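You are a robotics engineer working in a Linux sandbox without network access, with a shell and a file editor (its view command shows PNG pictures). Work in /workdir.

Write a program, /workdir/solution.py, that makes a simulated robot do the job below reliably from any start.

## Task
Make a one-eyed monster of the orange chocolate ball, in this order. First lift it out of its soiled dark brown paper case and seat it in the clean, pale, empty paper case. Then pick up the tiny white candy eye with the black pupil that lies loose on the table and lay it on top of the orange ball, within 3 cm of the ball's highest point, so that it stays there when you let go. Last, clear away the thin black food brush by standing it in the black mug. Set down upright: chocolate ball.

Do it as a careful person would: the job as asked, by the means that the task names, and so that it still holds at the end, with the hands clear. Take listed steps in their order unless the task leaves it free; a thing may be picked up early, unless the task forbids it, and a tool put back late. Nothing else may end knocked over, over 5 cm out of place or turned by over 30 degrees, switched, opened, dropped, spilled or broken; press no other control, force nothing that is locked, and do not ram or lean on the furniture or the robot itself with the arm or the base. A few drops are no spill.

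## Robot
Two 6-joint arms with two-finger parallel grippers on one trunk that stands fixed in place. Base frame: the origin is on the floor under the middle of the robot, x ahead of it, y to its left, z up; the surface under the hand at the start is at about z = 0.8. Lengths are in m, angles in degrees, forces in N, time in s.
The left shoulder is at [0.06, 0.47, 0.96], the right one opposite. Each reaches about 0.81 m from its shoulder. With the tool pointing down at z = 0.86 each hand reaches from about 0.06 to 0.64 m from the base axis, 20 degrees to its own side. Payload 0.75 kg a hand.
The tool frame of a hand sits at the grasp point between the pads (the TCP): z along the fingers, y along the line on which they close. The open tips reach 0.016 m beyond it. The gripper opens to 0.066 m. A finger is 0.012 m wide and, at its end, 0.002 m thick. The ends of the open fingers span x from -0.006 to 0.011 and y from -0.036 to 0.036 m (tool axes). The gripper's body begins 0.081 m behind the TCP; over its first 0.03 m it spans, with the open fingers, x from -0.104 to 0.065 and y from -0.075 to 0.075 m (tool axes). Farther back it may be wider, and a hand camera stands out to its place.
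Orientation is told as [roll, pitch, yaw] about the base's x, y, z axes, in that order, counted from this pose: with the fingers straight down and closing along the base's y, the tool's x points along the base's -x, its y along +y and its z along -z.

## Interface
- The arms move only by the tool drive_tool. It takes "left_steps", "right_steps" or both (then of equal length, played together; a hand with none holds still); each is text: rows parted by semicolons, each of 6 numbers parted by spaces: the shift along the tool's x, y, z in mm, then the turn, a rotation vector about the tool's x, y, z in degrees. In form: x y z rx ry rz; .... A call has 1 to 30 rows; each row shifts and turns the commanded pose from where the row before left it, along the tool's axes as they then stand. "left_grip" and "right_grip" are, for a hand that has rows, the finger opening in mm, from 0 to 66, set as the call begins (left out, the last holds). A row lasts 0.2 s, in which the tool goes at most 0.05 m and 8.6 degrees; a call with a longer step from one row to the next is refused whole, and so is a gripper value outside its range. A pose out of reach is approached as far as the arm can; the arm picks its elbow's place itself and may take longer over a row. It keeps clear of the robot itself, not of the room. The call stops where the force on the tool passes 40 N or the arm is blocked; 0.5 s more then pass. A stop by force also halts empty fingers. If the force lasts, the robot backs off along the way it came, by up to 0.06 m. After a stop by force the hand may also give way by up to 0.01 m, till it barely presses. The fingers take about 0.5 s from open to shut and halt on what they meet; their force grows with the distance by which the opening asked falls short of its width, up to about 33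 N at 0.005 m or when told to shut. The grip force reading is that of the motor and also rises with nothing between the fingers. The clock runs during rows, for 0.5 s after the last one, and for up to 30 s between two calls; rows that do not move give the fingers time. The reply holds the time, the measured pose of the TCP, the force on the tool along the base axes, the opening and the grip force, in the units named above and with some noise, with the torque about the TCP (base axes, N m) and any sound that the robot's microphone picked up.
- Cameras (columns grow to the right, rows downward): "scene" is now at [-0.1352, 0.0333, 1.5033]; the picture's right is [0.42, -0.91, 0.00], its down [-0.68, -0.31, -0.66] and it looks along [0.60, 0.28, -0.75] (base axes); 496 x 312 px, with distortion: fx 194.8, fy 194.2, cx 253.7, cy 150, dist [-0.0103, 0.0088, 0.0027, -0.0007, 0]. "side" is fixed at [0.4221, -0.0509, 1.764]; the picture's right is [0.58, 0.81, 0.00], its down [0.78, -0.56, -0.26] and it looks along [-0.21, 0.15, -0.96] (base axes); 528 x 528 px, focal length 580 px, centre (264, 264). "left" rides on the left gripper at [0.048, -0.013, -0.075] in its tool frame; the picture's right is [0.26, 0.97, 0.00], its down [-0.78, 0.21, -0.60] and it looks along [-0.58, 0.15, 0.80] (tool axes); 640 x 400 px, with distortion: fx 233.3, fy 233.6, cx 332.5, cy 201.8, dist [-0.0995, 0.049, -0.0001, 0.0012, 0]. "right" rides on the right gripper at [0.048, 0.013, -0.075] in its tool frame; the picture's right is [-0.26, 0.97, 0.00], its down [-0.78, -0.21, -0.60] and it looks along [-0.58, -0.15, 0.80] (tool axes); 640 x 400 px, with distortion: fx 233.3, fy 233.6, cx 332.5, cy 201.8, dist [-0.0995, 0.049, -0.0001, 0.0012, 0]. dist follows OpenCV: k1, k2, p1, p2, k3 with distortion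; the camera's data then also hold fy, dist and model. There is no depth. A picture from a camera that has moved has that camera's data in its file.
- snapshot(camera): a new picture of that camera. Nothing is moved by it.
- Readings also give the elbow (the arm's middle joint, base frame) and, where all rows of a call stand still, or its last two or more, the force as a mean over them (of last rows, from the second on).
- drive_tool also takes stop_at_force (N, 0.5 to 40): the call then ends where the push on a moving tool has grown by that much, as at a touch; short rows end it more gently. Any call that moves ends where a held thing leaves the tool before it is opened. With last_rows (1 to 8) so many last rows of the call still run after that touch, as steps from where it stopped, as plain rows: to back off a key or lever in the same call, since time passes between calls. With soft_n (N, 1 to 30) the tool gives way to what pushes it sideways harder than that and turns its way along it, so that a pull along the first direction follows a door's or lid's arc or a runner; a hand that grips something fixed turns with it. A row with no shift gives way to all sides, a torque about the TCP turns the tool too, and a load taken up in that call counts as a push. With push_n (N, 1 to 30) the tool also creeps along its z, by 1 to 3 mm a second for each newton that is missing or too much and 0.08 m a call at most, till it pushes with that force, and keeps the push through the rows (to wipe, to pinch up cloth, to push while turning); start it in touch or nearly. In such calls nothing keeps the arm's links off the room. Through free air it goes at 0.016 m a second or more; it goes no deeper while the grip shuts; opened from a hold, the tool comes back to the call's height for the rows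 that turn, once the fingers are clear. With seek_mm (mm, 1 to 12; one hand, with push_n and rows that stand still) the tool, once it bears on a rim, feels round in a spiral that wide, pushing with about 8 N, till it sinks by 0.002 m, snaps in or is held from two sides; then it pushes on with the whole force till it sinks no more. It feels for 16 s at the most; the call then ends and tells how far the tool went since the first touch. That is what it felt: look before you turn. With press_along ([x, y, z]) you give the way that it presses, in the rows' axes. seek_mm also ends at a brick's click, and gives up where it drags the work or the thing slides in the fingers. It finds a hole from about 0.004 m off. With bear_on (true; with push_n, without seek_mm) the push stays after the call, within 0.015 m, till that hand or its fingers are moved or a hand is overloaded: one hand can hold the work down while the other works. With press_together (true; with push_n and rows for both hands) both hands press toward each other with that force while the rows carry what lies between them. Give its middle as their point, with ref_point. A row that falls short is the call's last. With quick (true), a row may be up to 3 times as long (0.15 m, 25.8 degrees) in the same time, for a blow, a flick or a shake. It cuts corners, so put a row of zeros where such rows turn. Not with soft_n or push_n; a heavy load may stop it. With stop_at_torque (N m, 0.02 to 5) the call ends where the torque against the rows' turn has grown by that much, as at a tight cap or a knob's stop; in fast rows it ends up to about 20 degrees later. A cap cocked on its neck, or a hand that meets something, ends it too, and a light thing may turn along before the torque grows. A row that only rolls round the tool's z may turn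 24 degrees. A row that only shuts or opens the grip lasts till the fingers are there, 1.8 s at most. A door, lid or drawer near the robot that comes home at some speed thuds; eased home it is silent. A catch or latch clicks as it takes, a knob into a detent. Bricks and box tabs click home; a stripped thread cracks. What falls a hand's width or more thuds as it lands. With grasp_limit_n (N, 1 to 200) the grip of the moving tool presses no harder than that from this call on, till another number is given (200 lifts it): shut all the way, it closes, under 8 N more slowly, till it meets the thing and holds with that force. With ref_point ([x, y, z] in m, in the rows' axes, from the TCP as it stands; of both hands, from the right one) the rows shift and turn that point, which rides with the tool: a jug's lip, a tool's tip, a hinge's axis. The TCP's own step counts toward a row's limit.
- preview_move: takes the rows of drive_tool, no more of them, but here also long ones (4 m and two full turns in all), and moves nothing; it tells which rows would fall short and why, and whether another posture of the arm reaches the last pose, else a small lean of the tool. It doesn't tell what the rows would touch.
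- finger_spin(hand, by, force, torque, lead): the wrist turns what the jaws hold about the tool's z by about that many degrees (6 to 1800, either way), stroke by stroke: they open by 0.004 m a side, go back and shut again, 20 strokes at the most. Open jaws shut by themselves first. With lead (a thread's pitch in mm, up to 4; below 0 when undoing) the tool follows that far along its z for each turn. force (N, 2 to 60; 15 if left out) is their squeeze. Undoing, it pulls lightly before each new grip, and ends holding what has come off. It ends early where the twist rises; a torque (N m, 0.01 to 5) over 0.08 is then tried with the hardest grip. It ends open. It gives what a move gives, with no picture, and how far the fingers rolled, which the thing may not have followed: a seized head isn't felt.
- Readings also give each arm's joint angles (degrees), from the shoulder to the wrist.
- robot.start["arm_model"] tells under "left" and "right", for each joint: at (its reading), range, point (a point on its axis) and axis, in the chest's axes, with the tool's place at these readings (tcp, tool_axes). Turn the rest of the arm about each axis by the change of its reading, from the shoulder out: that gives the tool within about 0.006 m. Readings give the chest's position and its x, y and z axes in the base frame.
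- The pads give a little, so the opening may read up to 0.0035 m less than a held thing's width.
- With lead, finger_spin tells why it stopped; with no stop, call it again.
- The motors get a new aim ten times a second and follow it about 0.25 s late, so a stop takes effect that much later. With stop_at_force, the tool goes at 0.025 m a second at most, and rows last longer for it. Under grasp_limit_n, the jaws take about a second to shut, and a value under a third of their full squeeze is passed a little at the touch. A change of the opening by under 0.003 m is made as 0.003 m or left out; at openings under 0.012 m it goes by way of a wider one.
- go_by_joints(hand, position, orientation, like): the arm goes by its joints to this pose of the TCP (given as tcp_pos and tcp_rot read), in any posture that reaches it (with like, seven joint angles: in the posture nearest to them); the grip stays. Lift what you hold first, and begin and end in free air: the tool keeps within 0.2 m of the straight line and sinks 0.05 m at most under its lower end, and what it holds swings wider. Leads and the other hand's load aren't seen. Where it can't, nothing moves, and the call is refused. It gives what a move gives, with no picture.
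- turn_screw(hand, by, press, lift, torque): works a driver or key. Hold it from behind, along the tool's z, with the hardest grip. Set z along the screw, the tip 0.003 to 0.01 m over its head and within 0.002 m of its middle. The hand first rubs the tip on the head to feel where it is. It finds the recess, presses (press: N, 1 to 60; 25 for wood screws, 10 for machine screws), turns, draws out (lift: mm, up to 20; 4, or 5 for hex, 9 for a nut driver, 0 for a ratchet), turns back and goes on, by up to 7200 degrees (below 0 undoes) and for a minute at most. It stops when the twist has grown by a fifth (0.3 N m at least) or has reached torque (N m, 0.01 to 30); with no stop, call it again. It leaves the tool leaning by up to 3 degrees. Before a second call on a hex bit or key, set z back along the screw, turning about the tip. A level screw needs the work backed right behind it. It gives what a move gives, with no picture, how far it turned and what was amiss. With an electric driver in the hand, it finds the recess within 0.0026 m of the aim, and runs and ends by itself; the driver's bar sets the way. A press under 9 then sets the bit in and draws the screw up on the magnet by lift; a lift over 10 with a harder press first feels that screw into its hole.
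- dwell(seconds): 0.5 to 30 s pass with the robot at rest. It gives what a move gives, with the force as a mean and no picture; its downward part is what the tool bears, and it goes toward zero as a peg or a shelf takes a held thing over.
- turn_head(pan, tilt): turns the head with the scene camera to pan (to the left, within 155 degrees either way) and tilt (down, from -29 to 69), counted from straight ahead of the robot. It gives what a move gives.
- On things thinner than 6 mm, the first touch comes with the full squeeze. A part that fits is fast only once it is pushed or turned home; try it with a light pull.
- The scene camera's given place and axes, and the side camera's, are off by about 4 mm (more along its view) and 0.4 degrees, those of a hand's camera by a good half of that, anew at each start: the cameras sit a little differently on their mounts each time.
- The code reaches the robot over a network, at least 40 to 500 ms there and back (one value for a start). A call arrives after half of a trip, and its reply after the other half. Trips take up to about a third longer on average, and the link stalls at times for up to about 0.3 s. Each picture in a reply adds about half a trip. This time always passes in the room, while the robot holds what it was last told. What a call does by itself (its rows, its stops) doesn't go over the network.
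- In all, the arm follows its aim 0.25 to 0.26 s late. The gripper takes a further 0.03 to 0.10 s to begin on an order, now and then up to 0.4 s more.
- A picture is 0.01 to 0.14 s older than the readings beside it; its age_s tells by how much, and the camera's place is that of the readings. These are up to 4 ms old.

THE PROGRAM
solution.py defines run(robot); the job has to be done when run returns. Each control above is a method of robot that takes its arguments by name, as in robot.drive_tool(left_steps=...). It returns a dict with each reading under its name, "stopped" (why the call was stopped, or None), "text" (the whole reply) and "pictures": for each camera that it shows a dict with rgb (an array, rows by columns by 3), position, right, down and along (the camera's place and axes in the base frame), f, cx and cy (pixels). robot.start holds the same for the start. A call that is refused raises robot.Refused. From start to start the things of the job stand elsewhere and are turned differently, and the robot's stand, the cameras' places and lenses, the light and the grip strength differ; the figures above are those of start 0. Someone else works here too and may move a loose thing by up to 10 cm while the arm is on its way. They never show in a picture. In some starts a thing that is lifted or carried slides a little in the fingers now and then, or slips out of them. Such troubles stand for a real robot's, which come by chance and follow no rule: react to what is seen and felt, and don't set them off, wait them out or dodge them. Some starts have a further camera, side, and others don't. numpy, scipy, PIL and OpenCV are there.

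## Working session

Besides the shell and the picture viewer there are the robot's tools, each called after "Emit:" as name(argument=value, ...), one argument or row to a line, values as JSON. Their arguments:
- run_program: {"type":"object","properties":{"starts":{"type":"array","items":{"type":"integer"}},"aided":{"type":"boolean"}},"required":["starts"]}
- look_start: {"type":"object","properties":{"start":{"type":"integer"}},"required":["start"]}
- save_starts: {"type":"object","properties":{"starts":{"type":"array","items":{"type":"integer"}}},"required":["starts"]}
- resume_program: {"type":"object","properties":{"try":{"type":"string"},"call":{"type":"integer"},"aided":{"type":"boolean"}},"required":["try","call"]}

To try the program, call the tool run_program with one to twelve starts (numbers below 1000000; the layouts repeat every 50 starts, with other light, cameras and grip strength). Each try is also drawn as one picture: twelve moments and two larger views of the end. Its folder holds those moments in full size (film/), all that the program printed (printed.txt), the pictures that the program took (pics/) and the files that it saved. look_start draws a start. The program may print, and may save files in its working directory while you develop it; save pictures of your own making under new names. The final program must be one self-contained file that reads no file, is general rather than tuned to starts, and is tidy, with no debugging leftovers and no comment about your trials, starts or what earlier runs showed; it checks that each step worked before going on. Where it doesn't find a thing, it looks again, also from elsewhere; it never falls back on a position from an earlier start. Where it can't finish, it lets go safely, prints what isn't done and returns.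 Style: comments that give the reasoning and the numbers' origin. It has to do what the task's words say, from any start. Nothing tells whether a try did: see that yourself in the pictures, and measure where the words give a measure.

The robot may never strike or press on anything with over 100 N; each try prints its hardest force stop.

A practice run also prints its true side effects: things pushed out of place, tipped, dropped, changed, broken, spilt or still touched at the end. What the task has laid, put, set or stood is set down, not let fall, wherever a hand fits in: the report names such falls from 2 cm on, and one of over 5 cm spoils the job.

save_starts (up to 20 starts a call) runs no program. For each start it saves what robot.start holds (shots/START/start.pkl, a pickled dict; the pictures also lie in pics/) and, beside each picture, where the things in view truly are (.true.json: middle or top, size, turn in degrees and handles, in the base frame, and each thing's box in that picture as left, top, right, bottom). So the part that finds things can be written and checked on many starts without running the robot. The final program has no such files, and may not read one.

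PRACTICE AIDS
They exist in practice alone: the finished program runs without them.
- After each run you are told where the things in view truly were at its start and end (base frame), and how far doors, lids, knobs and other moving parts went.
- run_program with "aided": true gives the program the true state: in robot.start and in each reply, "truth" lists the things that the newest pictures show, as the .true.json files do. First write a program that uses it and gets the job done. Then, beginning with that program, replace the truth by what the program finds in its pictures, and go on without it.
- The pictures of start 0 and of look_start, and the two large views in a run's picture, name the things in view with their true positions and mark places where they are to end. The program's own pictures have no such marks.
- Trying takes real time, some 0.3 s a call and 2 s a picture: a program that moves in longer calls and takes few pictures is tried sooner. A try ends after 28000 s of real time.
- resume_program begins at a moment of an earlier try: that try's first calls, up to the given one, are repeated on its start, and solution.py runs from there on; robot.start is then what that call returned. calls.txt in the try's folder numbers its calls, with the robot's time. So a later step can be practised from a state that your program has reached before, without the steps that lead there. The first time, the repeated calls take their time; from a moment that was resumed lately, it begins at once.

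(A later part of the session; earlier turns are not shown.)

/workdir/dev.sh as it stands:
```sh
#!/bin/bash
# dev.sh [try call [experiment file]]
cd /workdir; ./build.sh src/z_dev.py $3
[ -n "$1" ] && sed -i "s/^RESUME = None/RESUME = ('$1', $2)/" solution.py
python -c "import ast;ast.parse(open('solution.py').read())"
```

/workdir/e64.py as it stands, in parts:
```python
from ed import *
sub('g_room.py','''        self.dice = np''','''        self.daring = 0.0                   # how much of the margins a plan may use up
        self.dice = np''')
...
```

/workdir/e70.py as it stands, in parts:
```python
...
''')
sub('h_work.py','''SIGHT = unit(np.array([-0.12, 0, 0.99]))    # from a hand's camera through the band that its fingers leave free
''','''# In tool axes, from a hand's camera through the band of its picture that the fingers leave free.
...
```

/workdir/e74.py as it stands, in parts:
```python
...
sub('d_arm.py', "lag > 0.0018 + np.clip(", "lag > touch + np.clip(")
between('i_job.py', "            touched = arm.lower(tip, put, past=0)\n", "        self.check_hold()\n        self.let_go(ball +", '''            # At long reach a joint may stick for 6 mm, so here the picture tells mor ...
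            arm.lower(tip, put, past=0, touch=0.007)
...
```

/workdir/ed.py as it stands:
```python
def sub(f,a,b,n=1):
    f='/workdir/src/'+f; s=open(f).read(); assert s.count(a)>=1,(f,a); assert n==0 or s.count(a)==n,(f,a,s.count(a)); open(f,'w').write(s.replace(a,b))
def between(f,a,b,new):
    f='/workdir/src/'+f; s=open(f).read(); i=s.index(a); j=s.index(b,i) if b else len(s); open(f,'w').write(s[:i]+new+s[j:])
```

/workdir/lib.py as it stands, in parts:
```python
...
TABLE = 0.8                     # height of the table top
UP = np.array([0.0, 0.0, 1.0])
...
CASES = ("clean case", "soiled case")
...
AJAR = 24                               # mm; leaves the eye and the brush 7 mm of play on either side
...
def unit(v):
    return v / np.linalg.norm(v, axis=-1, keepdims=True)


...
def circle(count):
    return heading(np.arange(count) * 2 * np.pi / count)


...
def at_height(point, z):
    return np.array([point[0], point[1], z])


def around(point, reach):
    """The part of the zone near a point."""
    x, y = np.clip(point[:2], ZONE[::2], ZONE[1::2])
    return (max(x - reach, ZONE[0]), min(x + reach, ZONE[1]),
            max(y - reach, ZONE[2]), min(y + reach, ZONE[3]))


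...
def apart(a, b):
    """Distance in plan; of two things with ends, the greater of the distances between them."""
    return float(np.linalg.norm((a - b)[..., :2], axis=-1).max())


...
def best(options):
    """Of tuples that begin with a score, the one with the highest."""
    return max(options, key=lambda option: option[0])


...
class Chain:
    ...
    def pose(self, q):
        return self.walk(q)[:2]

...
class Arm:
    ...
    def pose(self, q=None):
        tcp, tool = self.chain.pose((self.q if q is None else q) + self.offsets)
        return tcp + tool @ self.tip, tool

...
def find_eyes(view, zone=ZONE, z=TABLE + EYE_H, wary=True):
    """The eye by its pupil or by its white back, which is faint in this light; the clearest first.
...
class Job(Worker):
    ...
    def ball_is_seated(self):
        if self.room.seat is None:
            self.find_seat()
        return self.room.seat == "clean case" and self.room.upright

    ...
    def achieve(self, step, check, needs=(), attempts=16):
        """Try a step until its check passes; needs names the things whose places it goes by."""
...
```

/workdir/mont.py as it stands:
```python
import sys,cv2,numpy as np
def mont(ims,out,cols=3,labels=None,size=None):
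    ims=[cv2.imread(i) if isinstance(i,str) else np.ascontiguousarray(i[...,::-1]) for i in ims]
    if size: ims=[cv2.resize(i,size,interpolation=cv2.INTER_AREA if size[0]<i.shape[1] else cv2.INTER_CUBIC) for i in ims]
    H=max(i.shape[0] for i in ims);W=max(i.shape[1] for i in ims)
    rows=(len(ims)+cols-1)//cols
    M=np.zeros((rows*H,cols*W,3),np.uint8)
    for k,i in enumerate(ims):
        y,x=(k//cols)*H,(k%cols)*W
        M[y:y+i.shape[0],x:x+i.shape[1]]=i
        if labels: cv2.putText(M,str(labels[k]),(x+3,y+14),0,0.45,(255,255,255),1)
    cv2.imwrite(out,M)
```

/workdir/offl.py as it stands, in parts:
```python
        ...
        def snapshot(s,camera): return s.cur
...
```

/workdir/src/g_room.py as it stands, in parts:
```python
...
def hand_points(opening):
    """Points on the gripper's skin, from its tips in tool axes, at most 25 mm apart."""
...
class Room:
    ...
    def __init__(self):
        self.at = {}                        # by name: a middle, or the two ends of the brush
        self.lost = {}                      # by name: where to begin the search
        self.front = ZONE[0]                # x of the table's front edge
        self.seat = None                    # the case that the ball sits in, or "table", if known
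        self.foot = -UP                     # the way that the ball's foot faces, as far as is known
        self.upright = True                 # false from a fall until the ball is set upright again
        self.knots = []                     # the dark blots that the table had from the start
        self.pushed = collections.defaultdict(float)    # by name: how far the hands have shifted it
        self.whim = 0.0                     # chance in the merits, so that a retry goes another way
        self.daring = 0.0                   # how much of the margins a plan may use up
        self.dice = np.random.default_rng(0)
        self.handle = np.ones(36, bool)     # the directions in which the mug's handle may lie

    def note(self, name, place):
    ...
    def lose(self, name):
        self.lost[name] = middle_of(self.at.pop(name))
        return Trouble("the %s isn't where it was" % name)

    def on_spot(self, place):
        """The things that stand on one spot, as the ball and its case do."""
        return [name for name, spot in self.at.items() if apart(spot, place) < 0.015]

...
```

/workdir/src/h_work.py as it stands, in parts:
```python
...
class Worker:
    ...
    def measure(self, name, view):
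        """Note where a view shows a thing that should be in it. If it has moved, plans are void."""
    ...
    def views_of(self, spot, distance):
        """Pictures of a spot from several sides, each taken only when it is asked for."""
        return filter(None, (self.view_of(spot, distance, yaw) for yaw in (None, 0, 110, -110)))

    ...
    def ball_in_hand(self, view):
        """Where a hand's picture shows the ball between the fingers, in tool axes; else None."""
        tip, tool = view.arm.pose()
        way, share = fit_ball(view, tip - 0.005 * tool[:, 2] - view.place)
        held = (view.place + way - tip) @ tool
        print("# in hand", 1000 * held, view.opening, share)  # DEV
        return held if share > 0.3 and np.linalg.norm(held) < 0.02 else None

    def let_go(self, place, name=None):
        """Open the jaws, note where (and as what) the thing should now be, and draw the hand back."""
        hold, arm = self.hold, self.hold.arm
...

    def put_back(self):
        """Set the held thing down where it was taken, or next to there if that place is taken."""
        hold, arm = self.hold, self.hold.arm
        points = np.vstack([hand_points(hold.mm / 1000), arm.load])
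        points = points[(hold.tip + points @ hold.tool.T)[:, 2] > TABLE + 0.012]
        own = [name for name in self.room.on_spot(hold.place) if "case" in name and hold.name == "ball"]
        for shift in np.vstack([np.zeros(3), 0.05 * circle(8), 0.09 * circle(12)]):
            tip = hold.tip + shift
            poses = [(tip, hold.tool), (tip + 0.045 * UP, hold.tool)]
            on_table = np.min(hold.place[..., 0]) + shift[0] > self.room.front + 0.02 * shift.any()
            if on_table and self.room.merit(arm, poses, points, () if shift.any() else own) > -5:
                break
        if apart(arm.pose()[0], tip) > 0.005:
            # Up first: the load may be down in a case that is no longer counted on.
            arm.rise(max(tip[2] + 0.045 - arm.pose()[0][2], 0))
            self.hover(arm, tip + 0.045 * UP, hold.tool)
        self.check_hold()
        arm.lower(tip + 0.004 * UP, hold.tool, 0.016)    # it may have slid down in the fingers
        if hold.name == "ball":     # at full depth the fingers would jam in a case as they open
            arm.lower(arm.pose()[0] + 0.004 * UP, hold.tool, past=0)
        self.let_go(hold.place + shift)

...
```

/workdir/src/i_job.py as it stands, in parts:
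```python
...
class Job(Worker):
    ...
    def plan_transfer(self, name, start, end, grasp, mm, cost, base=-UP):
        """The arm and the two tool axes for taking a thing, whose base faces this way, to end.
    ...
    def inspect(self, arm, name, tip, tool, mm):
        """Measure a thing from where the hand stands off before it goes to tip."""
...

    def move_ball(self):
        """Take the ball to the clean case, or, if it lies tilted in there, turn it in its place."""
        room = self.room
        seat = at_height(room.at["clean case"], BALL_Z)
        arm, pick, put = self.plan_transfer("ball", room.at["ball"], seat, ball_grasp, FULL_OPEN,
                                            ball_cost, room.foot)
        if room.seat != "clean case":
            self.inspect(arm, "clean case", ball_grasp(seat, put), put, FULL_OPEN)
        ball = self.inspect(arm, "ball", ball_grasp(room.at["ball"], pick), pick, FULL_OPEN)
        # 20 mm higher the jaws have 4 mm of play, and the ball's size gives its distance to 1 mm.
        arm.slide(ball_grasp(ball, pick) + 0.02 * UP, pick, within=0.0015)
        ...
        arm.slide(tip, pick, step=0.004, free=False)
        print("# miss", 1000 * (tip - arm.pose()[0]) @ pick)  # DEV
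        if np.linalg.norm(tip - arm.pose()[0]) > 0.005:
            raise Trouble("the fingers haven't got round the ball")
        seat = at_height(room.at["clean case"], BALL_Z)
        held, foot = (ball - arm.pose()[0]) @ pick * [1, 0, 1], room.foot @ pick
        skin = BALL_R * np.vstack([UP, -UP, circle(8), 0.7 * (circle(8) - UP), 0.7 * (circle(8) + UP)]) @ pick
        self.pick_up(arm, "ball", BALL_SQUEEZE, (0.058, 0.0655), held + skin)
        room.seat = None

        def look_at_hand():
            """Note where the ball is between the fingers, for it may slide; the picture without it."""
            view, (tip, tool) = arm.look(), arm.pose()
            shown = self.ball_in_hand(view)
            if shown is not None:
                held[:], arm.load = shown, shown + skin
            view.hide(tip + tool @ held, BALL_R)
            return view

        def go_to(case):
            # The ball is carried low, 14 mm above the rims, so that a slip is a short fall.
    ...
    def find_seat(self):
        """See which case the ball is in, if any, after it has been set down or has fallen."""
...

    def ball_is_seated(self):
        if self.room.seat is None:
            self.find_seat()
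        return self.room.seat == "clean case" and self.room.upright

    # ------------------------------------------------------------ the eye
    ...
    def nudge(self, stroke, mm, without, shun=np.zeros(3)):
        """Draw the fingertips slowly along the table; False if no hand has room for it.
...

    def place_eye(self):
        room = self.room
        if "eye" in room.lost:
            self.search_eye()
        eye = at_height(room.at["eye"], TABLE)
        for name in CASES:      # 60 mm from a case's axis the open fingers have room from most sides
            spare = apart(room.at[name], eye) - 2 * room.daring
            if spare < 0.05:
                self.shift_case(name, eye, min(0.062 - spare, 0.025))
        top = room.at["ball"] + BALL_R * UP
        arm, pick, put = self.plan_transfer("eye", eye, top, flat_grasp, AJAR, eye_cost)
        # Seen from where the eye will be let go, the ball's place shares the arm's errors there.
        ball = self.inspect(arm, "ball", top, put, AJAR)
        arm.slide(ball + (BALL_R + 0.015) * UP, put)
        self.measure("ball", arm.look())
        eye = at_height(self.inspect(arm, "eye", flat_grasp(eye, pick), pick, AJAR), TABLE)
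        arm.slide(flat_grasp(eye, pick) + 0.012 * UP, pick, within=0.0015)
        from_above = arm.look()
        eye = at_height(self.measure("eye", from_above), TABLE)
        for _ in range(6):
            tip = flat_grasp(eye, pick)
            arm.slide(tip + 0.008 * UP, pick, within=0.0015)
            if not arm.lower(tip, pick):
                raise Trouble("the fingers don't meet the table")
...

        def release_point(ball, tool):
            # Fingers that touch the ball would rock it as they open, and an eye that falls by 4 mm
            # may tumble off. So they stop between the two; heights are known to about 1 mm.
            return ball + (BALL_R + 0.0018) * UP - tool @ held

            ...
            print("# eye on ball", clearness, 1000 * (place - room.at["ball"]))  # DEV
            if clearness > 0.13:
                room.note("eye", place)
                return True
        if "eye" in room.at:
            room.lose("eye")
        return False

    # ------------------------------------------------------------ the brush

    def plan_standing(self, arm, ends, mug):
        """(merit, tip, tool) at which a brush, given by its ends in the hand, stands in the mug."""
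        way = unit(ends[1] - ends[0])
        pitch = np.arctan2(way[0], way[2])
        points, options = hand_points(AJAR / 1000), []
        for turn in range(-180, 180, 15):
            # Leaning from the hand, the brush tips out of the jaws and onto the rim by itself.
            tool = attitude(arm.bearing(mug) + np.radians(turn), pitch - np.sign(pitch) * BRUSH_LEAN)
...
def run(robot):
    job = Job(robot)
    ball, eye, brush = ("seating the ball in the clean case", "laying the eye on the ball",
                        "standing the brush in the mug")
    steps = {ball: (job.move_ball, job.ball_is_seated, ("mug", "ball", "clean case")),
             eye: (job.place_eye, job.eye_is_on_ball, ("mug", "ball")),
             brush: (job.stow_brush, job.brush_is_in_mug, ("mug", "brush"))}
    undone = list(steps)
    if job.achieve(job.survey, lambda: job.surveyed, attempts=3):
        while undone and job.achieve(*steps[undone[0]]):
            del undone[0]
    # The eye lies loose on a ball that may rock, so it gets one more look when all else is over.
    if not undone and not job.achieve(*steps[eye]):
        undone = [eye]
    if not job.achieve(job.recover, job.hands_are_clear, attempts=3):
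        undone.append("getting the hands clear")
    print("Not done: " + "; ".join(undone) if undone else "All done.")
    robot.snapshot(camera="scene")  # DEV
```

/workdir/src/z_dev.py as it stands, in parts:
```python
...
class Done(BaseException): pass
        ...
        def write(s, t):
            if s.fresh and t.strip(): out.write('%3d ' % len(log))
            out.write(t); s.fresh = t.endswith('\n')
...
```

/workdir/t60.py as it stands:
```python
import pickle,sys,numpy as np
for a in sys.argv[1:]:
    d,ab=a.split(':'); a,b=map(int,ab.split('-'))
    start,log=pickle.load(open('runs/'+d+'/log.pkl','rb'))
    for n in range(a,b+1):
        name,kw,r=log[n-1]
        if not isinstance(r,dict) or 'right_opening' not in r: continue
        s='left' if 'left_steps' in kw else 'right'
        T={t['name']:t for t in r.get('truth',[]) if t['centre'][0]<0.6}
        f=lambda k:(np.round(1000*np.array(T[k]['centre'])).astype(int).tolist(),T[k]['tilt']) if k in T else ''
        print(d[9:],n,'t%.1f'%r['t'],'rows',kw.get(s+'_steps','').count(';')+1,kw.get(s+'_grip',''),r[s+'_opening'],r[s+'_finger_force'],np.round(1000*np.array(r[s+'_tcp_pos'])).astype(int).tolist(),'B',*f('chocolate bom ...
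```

```bash
cd /workdir && awk '$1>=84 && $1<=100' runs/042_start31/out.txt | cut -c1-100; sed -n 88,100p runs/042_start31/calls.txt | tr '\n' ';'; sed -n 1,75p src/f3_case.py; cat pw.py
```

```text
 85 # eye miss [ 0.14 -0.48 -0.04] 801.3292601921022 [np.float64(0.572708010673523), np.float64(0.60
 87 # grip eye 0.0093 7.6
 87 # low route 12
 88 Trouble: the right arm was stopped: stopped in row 16 (right hand): the held thing left the tool
 96 # sight ball [array([ 1.32, -6.16, -5.35]), array([ 0.3 , -3.45,  0.78]), array([-0.14, -0.41,  
 96 # eye on ball 0.026251644 [-9.85 -5.02 34.26]
 98 # sight ball [array([-0.76,  2.03,  6.69]), array([-0.75,  2.  ,  6.84]), array([-0.69,  1.98,  
 98 # eye on ball 0.02852273 [-12.62  -8.84  32.54]
100 # sight ball [array([-0.39, -0.75,  0.53]), array([-0.38, -0.75,  0.57]), array([-0.39, -0.75,  
100 # eye on ball 0.026680887 [ -1.87 -16.55  31.92]
88 167.3 s drive_tool;89 168.5 s drive_tool;90 170.0 s drive_tool;91 172.8 s drive_tool;92 178.0 s drive_tool;93 178.8 s go_by_joints;94 179.6 s go_by_joints;95 183.5 s drive_tool;96 183.6 s snapshot;97 186.2 s drive_tool;98 186.3 s snapshot;99 190.6 s drive_tool;100 190.7 s snapshot;# ---------------------------------------------------------------- finding the clean case and the mug

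def fit_circle(view, middle, radius, edges):
    """Fit a level circle to the places where edges(profiles) finds it along outward lines.

    Returns the middle, the share of the circle that shows, and the share that also fits.
    """
    out = circle(120)
    radii = radius + np.arange(-0.009, 0.0091, 0.00025)
    for _ in range(2):
        points = middle + out[:, None] * radii[:, None]
        shown = view.shows(points[:, ::18]).all(1)
        index, clear = edges(view.sample(view.rgb, points))
        found = (middle + out * (radii[0] + 0.00025 * index)[:, None])[shown & clear]
        if len(found) < 15:
            return middle, shown.mean(), 0.0

        def misses(xy):
            return 1000 * (np.linalg.norm(found[:, :2] - xy, axis=1) - radius)

        middle = np.r_[least_squares(misses, middle[:2], loss="cauchy", x_scale=0.001).x, middle[2]]
    return middle, shown.mean(), np.sum(np.abs(misses(middle[:2])) < 2) / len(out)


def case_edges(profiles):
    """Going outward, the paper's shaded inside gives way to something at least a seventh lighter."""
    # The mean over five lines, two pleats, evens out the teeth of the rim.
    light = uniform_filter1d(profiles @ [0.0, 1.0, 1.5] + 10, 5, axis=0, mode="wrap")
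    rise = np.log(light[:, 24:] / light[:, :-24])
    return half_way(light[..., None], rise.argmax(1), 24), rise.max(1) > 0.14


def find_cases(view, zone=ZONE, wary=True):
    """Pale paper cases as (share of the rim that fits, middle of the rim), the clearest first.

    Where one is known to be, less of its rim will do: the rest may have lace or shadow behind it.
    """
    step = 0.0015
    grid = level_grid(np.add(zone, [-0.05, 0.05, -0.05, 0.05]), CASE_Z, step)
    plan, valid = view.plan(np.log(view.rgb @ np.float32([0, 1, 1.5]) + 10), grid)
    slope = np.stack(np.gradient(blur(plan, 1.2, valid)), -1)
    # Faint and strong edges get the same vote, for the circles that they run round.
    slope *= (valid / (np.linalg.norm(slope, axis=-1) + 0.03))[..., None]
    kernel = ring(CASE_R / step)
    outward = np.indices(kernel.shape) - len(kernel) // 2
    votes = sum(cv2.filter2D(slope[..., k], -1, outward[k] * kernel / (kernel.sum() * CASE_R / step))
                for k in (0, 1))
    cases = []
    for r, c in peaks(votes * in_zone(grid, zone).astype(np.float32), 0.12, 12)[:6]:
        middle, shown, fitting = fit_circle(view, grid[r, c], CASE_R, case_edges)
        if fitting < max(0.25, (0.6 if wary else 0.35) * shown):
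            continue
        inside = view.seen(view.rgb, middle + np.vstack([0.02 * circle(60), 0.03 * circle(60)]))
        outside = view.seen(view.rgb, middle + 0.048 * circle(60))
        # The paper keeps about 0.45 of the table's green and 0.35 of its blue. The soiled case
        # and the mug are far darker, the ball has no blue, and the lace is full of threads.
        red, green, blue = np.median(inside, 0) / np.percentile(outside, 70, 0)
        if 0.27 < green < 0.7 and 0.17 < blue < 0.9 * red and view.threads(middle, 0.025) < 0.07:
            cases.append((fitting, middle))
    return sorted(cases, key=lambda case: -case[0])


def find_pleats(view, middle):
    """A case within 10 mm of middle, by the rhythm of its rim: (how well it keeps it, middle).

    This needs a close view, but only a third of the rim: the rest may be behind the ball.
    """
    middles = level_grid(np.repeat(middle[:2], 2) + [-0.01, 0.01, -0.01, 0.01], CASE_Z, 0.0007)
    beat = np.tile([1, 1j, -1, -1j], PLEATS)
    total = 0
    for radius in (CASE_R - 0.0015, CASE_R):
        points = middles[:, :, None] + radius * circle(4 * PLEATS)
        # Two pleats at a time give a phase; faint and strong ones get the same vote.
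        phase = uniform_filter1d(np.log(view.sample(view.grey, points)) * beat, 8, mode="wrap")
        shown = uniform_filter1d(1.0 * view.shows(points), 8, mode="wrap") > 0.99
# pw.py cols width RUN:n,n,a-b ... : montage of logged pictures of several runs
import sys,pickle,numpy as np
from mont import mont
ims=[];lab=[]
for a in sys.argv[3:]:
    run,ns=a.split(':'); start,log=pickle.load(open(f'runs/{run}/log.pkl','rb'))
    for p in ns.split(','):
        for n in range(int(p.split('-')[0]),int(p.split('-')[-1])+1):
            if n<=len(log) and log[n-1][0]=='snapshot':
                ims.append(list(log[n-1][2]['pictures'].values())[0]['rgb']); lab.append(run.split('start')[1]+':%d'%n)
w=int(sys.argv[2]); mont(ims,'pics/a.png',int(sys.argv[1]),labels=lab,size=(w,w*5//8))
```

```bash
cd /workdir && cp -r src /tmp/src_e74 && cat > e75.py <<'EOF'
from ed import *
sub('i_job.py', '''    def move_ball(self):
        """Take the ball to the clean case, or, if it lies tilted in there, turn it in its place."""
''', '''    def move_ball(self, aside=False):
        """Take the ball to the clean case, or turn it upright in there, or set it aside from there."""
''')
sub('i_job.py', '''        room.seat = None

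''', '''        room.seat = None
        if aside:
            return self.put_back(aside)

''')
sub('h_work.py', "def put_back(self):", "def put_back(self, aside=False):")
sub('h_work.py', "for shift in np.vstack([np.zeros(3), 0.05 * circle(8), 0.09 * circle(12)]):", "for shift in np.vstack([np.zeros(3), 0.05 * circle(8), 0.09 * circle(12)])[int(aside):]:")
EOF
python e75.py; cat > x7.py <<'EOF'


def EXP(job):
    room = job.room
    job.move_ball(aside=True)
    print(room.at)
    for view in job.views_of(at_height(room.at["clean case"], TABLE), 0.15):
        print([(s, 1000*p) for s, p in find_eyes(view, around(room.at["clean case"], 0.03), TABLE + 0.005, False)])
    r = job.robot.snapshot(camera='scene')
EOF
./dev.sh 042_start31 100 x7.py
```

```text
(no output)
```

Emit:
resume_program(
  try="042_start31",
  call=100,
  aided=true,
)

```text
start 31: the program ran to its end; ended at 280 s after 37 calls; force stops 0; side effects: spare case tipped; spare case was pushed out of place; picture: runs/044_start31/film.png
truly, at the start (base frame, m): chocolate bomb middle [0.43, -0.14, 0.833], turned -90.0 degrees; paper case middle [0.408, 0.101, 0.814], turned 28.0 degrees; candy eye middle [0.461, -0.073, 0.802], turned 107.0 degrees; food brush middle [0.315, 0.003, 0.803], turned 177.0 degrees; mug middle [0.392, 0.231, 0.847], turned -177.0 degrees; soiled paper case middle [0.43, -0.14, 0.814], turned -90.0 degrees
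truly, at the end (base frame, m): chocolate bomb middle [0.446, 0.056, 0.834], turned -40.0 degrees; paper case middle [0.424, 0.081, 0.827], turned 33.0 degrees; candy eye middle [0.425, 0.082, 0.806], turned -152.0 degrees; food brush middle [0.315, 0.003, 0.803], turned 177.0 degrees; mug middle [0.392, 0.231, 0.847], turned -177.0 degrees; skeleton hand ornament middle [0.648, 0.168, 0.821], turned -90.0 degrees; soiled paper case middle [0.43, -0.14, 0.814], turned -90.0 degrees; left eye of the bomb middle [0.655, 0.011, 0.867], turned -79.0 degrees; chocolate bomb with eyes middle [0.661, 0.004, 0.834], turned -90.0 degrees; right eye of the bomb middle [0.663, -0.005, 0.867], turned -116.0 degrees; paper case of the bomb with eyes middle [0.661, 0.001, 0.815], turned -70.0 degrees; left table drawer middle [0.471, 0.32, 0.683], slid to 0.0 (shut 0.0, open 0.36); small bowl middle [0.717, -0.056, 0.82], turned -90.0 degrees; round piping nozzle middle [0.522, -0.444, 0.814], turned -4.0 degrees; string lights middle [0.761, 0.028, 0.81]; round-tip piping bag middle [0.519, -0.538, 0.82]
truly, parts that move: right table drawer slides from 0 (shut) to 360 (open) mm: 0 at the start, 0 to 0 on the way, 0 at the end; left table drawer slides from 0 (shut) to 360 (open) mm: 0 at the start, 0 to 0 on the way, 0 at the end; dial turns from 0 (shut) to 355 (open) degrees: 0 at the start, 0 to 0 on the way, 0 at the end
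 88 Trouble: the right arm was stopped: stopped in row 16 (right hand): the held thing left the tool; the commanded pose is now the measured one
127 {'mug': array([0.41, 0.23, 0.9 ]), 'soiled case': array([ 0.43, -0.14,  0.83]), 'clean case': array([0.4 , 0.1 , 0.83]), 'brush': array([[0.39, 0.  , 0.8 ],
       [0.24, 0.01, 0.8 ]]), 'ball': array([0.44, 0.06, 0.83])}
129 []
131 []
133 [(np.float64(0.1748465746641159), array([414.32,  94.6 , 805.  ])), (np.float32(0.1707131), array([402.87,  81.99, 805.  ]))]
136 []
```

```bash
cd /workdir && python - <<'EOF'
from ed import *
sub('h_work.py', "[:, 2] > TABLE + 0.012]", "[:, 2] > TABLE + 0.008]")
EOF
./dev.sh 042_start31 100 x7.py
```

```text
(no output)
```

Emit:
resume_program(
  try="042_start31",
  call=100,
  aided=true,
)

```text
start 31: the program ran to its end; ended at 561 s after 151 calls; force stops 0; side effects: none; picture: runs/045_start31/film.png
truly, at the start (base frame, m): chocolate bomb middle [0.43, -0.14, 0.833], turned -90.0 degrees; paper case middle [0.408, 0.101, 0.814], turned 28.0 degrees; candy eye middle [0.461, -0.073, 0.802], turned 107.0 degrees; food brush middle [0.315, 0.003, 0.803], turned 177.0 degrees; mug middle [0.392, 0.231, 0.847], turned -177.0 degrees; soiled paper case middle [0.43, -0.14, 0.814], turned -90.0 degrees
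truly, at the end (base frame, m): chocolate bomb middle [0.395, 0.121, 0.833], turned -49.0 degrees; paper case middle [0.398, 0.123, 0.814], turned 33.0 degrees; food brush middle [0.315, 0.003, 0.803], turned 177.0 degrees; mug middle [0.392, 0.231, 0.847], turned -177.0 degrees; soiled paper case middle [0.435, -0.165, 0.814], turned -83.0 degrees; round piping nozzle middle [0.522, -0.444, 0.814], turned -4.0 degrees; round-tip piping bag middle [0.519, -0.538, 0.82]; candle remote middle [0.58, 0.52, 0.807], turned -90.0 degrees; grass piping nozzle middle [0.601, -0.444, 0.814], turned -177.0 degrees; sponge middle [0.545, 0.67, 0.816]; right table drawer middle [0.471, -0.32, 0.683], slid to 0.0 (shut 0.0, open 0.36); grass-tip piping bag middle [0.602, -0.538, 0.821]; left table drawer middle [0.471, 0.32, 0.683], slid to 0.0 (shut 0.0, open 0.36)
truly, parts that move: left table drawer slides from 0 (shut) to 360 (open) mm: 0 at the start, 0 to 0 on the way, 0 at the end; right table drawer slides from 0 (shut) to 360 (open) mm: 0 at the start, 0 to 0 on the way, 0 at the end; remote off button slides from 0 (shut) to 2 (open) mm: -0 at the start, -0 to -0 on the way, -0 at the end; remote on button slides from 0 (shut) to 2 (open) mm: -0 at the start, -0 to -0 on the way, -0 at the end; string lights switch slides from -12 (shut) to 0 (open) mm: -0 at the start, -0 to -0 on the way, -0 at the end; dial turns from 0 (shut) to 355 (open) degrees: 0 at the start, 0 to 0 on the way, 0 at the end
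 88 Trouble: the right arm was stopped: stopped in row 16 (right hand): the held thing left the tool; the commanded pose is now the measured one
110 Trouble: the left arm was stopped: stopped in row 11 (left hand): the held thing left the tool; the commanded pose is now the measured one
247 Giving up: the eye is nowhere to be seen
250 Not done: laying the eye on the ball; standing the brush in the mug
```

```bash
cd /workdir && cat > x7.py <<'EOF'


def EXP(job):
    room = job.room
    def out():
        job.ball_is_seated()
        return room.seat == "table"
    job.achieve(lambda: job.move_ball(aside=True), out, ("mug", "ball", "clean case"))
    print({k: 1000 * v for k, v in room.at.items() if k != 'brush'})
    for view in job.views_of(at_height(room.at["clean case"], TABLE), 0.15):
        print([(s, 1000*p) for s, p in find_eyes(view, around(room.at["clean case"], 0.03), TABLE + 0.005, False)])
EOF
./dev.sh 042_start31 100 x7.py
```

```text
(no output)
```

Emit:
resume_program(
  try="042_start31",
  call=100,
  aided=true,
)

```text
start 31: the program ran to its end; ended at 340 s after 67 calls; force stops 0; side effects: none; picture: runs/046_start31/film.png
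truly, at the start (base frame, m): chocolate bomb middle [0.43, -0.14, 0.833], turned -90.0 degrees; paper case middle [0.408, 0.101, 0.814], turned 28.0 degrees; candy eye middle [0.461, -0.073, 0.802], turned 107.0 degrees; food brush middle [0.315, 0.003, 0.803], turned 177.0 degrees; mug middle [0.392, 0.231, 0.847], turned -177.0 degrees; soiled paper case middle [0.43, -0.14, 0.814], turned -90.0 degrees
truly, at the end (base frame, m): chocolate bomb middle [0.494, 0.101, 0.832], turned -53.0 degrees; paper case middle [0.405, 0.097, 0.814], turned 29.0 degrees; candy eye middle [0.426, 0.097, 0.806], turned 129.0 degrees; food brush middle [0.315, 0.003, 0.803], turned 177.0 degrees; mug middle [0.392, 0.231, 0.847], turned -177.0 degrees; soiled paper case middle [0.43, -0.14, 0.814], turned -90.0 degrees; left eye of the bomb middle [0.654, 0.011, 0.866], turned -79.0 degrees; chocolate bomb with eyes middle [0.66, 0.004, 0.833], turned -90.0 degrees; right eye of the bomb middle [0.661, -0.005, 0.866], turned -116.0 degrees; paper case of the bomb with eyes middle [0.66, 0.001, 0.815], turned -70.0 degrees; skeleton hand ornament middle [0.648, 0.168, 0.821], turned -90.0 degrees; left table drawer middle [0.471, 0.32, 0.683], slid to 0.0 (shut 0.0, open 0.36); small bowl middle [0.717, -0.056, 0.82], turned -90.0 degrees; round piping nozzle middle [0.522, -0.444, 0.814], turned -4.0 degrees; string lights middle [0.761, 0.028, 0.81]; round-tip piping bag middle [0.519, -0.538, 0.82]
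truly, parts that move: left table drawer slides from 0 (shut) to 360 (open) mm: 0 at the start, 0 to 0 on the way, 0 at the end; right table drawer slides from 0 (shut) to 360 (open) mm: 0 at the start, 0 to 0 on the way, 0 at the end; remote off button slides from 0 (shut) to 2 (open) mm: -0 at the start, -0 to -0 on the way, -0 at the end; remote on button slides from 0 (shut) to 2 (open) mm: -0 at the start, -0 to -0 on the way, -0 at the end
ld thing left the tool; the commanded pose is now the measured one
113 Trouble: the left arm was stopped: stopped in row 8 (left hand): the held thing left the tool; the commanded pose is now the measured one
158 {'mug': array([406., 232., 895.]), 'soiled case': array([ 431.28, -135.94,  829.  ]), 'clean case': array([404.89, 100.3 , 829.  ]), 'ball': array([493.91, 101.65, 831.82])}
160 [(np.float32(0.5894997), array([425.49,  97.7 , 805.  ])), (np.float32(0.17161967), array([432.69, 110.5 , 805.  ]))]
162 [(np.float32(0.6391075), array([425.49,  97.7 , 805.  ]))]
164 [(np.float32(0.64271295), array([425.49,  97.7 , 805.  ]))]
167 [(np.float32(0.58041734), array([425.49,  96.1 , 805.  ]))]
```

```bash
cd /workdir && python pw.py 2 480 046_start31:160,162,164,167; python t60.py 046_start31:158-167 | cut -c1-150
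```

```text
31 159 t324.0 rows 16  0.066 0.1 [426, 102, 866] B [494, 101, 832] 0 E [426, 97, 806] 141 
31 161 t326.9 rows 11  0.066 0.0 [424, 107, 877] B [494, 101, 832] 0 E [426, 97, 806] 141 
31 163 t331.2 rows 18  0.066 0.0 [398, 114, 872] B [494, 101, 832] 0 E [426, 97, 806] 141 
31 165 t337.9 rows 30  0.066 0.1 [414, 74, 930] B [494, 101, 832] 0 E [426, 97, 806] 141 
31 166 t340.0 rows 8  0.066 0.1 [415, 72, 868] B [494, 101, 832] 0 E [426, 97, 806] 141 
```

View /workdir/pics/a.png

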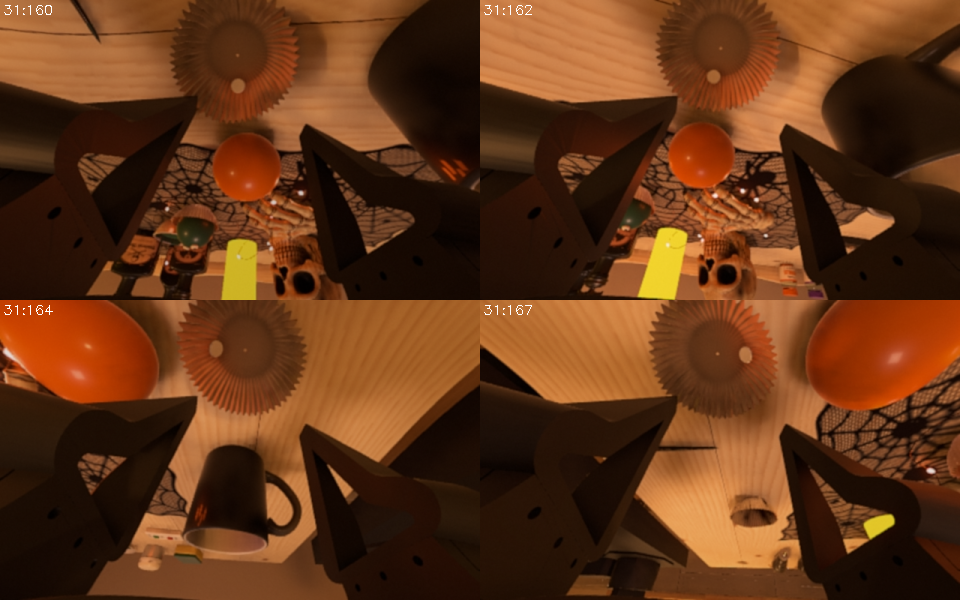

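```bash
cd /workdir && cat > e76.py <<'EOF'
from ed import *
between('h_work.py', "    def put_back(self", "        if apart(arm.pose()[0], tip) > 0.005:", '''    def put_back(self, aside=False):
        """Set the held thing down where it was taken, or next to there if need be or if told so."""
        hold, arm, options = self.hold, self.hold.arm, []
        points = np.vstack([hand_points(hold.mm / 1000), arm.load])
        points = points[(hold.tip + points @ hold.tool.T)[:, 2] > TABLE + 0.008]
        own = [name for name in self.room.on_spot(hold.place) if name in CASES]
        for shift in [*0.09 * circle(12)] + ([] if aside else [np.zeros(3), *0.05 * circle(8)]):
            poses = [(hold.tip + shift + z * UP, hold.tool) for z in (0, 0.045)]
            merit = self.room.merit(arm, poses, points, () if shift.any() else own)
            if not shift.any() or np.min(hold.place[..., 0]) + shift[0] > self.room.front + 0.02:
                options.append((merit - 40 * np.linalg.norm(shift), shift))
        _, shift = best(options)
        tip = hold.tip + shift
''')
s = open('src/i_job.py').read()
i, j = s.index('        eye = at_height(self.inspect(arm, "eye"'), s.index('        def release_point')
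body = s[i:j]
s = s[:i] + '        held = self.take_eye(arm, pick)\n\n' + s[j:]
take = '''    def take_eye(self, arm, pick):
        """Grip the eye by its rim; returns where the middle of its base then is, in tool axes."""
        room, eye = self.room, at_height(self.room.at["eye"], TABLE)
''' + body.rstrip() + '\n        return held\n\n'
s = s.replace('    def place_eye(self):', take + '    def place_eye(self):')
s = s.replace('''    # ------------------------------------------------------------ the brush
''', '''    def fish_eye(self):
        """An eye that fell near the ball and shows nowhere may be under it; False if that is ruled out."""
        room, needs = self.room, ("mug", "ball", "clean case")
        if room.fished or apart(room.lost.get("eye", UP), room.at.get("ball", -np.ones(3))) > 0.12:
            return False
        room.fished = True
        if self.achieve(lambda: self.move_ball(aside=True), lambda: self.seat() != "clean case", needs):
            self.achieve(self.clear_case, self.case_is_clear, needs, attempts=8)
        return True

    def case_is_clear(self):
        for view in self.views_of(at_height(self.room.at["clean case"], TABLE), 0.18):
            case = self.measure("clean case", view)
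            for score, place in find_eyes(view, around(case, 0.03), TABLE + 0.005, wary=False)[:1]:
                print("# in case", score, 1000 * (place - case))  # DEV
                if score > 0.3:     # the pleats reach 0.2
                    self.room.note("eye", place)
                    return False
        return True

    def clear_case(self):
        """Take the eye out of the clean case, or first rake it to where the fingers have room."""
        room = self.room
        eye, case = at_height(room.at["eye"], TABLE), at_height(room.at["clean case"], TABLE)
        if apart(eye, case) < 0.008:
            arm, pick, _ = self.plan_transfer("eye", eye, eye, flat_grasp, AJAR, eye_cost)
            self.take_eye(arm, pick)
            return self.put_back(aside=True)
        # Down the wall, which slopes out at 30 degrees from a floor of 21 mm radius, and along that floor.
        out, low = unit(eye - case), 0.0035 - 0.005 * room.whim
        stroke = [case + r * out + z * UP for r, z in ((0.024, low + 0.008), (0.018, low), (0.007, low))]
        room.lose("eye")
        self.nudge(lambda _: stroke, 0, ["clean case"], np.cross(UP, out))

    # ------------------------------------------------------------ the brush
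''')
s = s.replace('''    def ball_is_seated(self):
        if self.room.seat is None:
            self.find_seat()
        return self.room.seat == "clean case" and self.room.upright
''', '''    def seat(self):
        if self.room.seat is None:
            self.find_seat()
        return self.room.seat

    def ball_is_seated(self):
        return self.seat() == "clean case" and self.room.upright
''')
s = s.replace('''        while undone and job.achieve(*steps[undone[0]]):
            del undone[0]
''', '''        while undone:
            if job.achieve(*steps[undone[0]]):
                del undone[0]
            elif undone[0] == eye and job.fish_eye():
                undone.insert(0, ball)
            else:
                break
''')
open('src/i_job.py','w').write(s)
sub('g_room.py', '''        self.whim = 0.0  ''', '''        self.fished = False                 # whether the eye has been sought under the ball
        self.whim = 0.0  ''')
EOF
python e76.py; cat > x7.py <<'EOF'


def EXP(job):
    job.room.lost.setdefault('eye', job.room.at['ball'])
    print('fished', job.fish_eye())
    print(job.achieve(job.move_ball, job.ball_is_seated, ("mug", "ball", "clean case")))
    print(job.achieve(job.place_eye, job.eye_is_on_ball, ("mug", "ball")))
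EOF
./dev.sh 042_start31 100 x7.py
```

```text
(no output)
```

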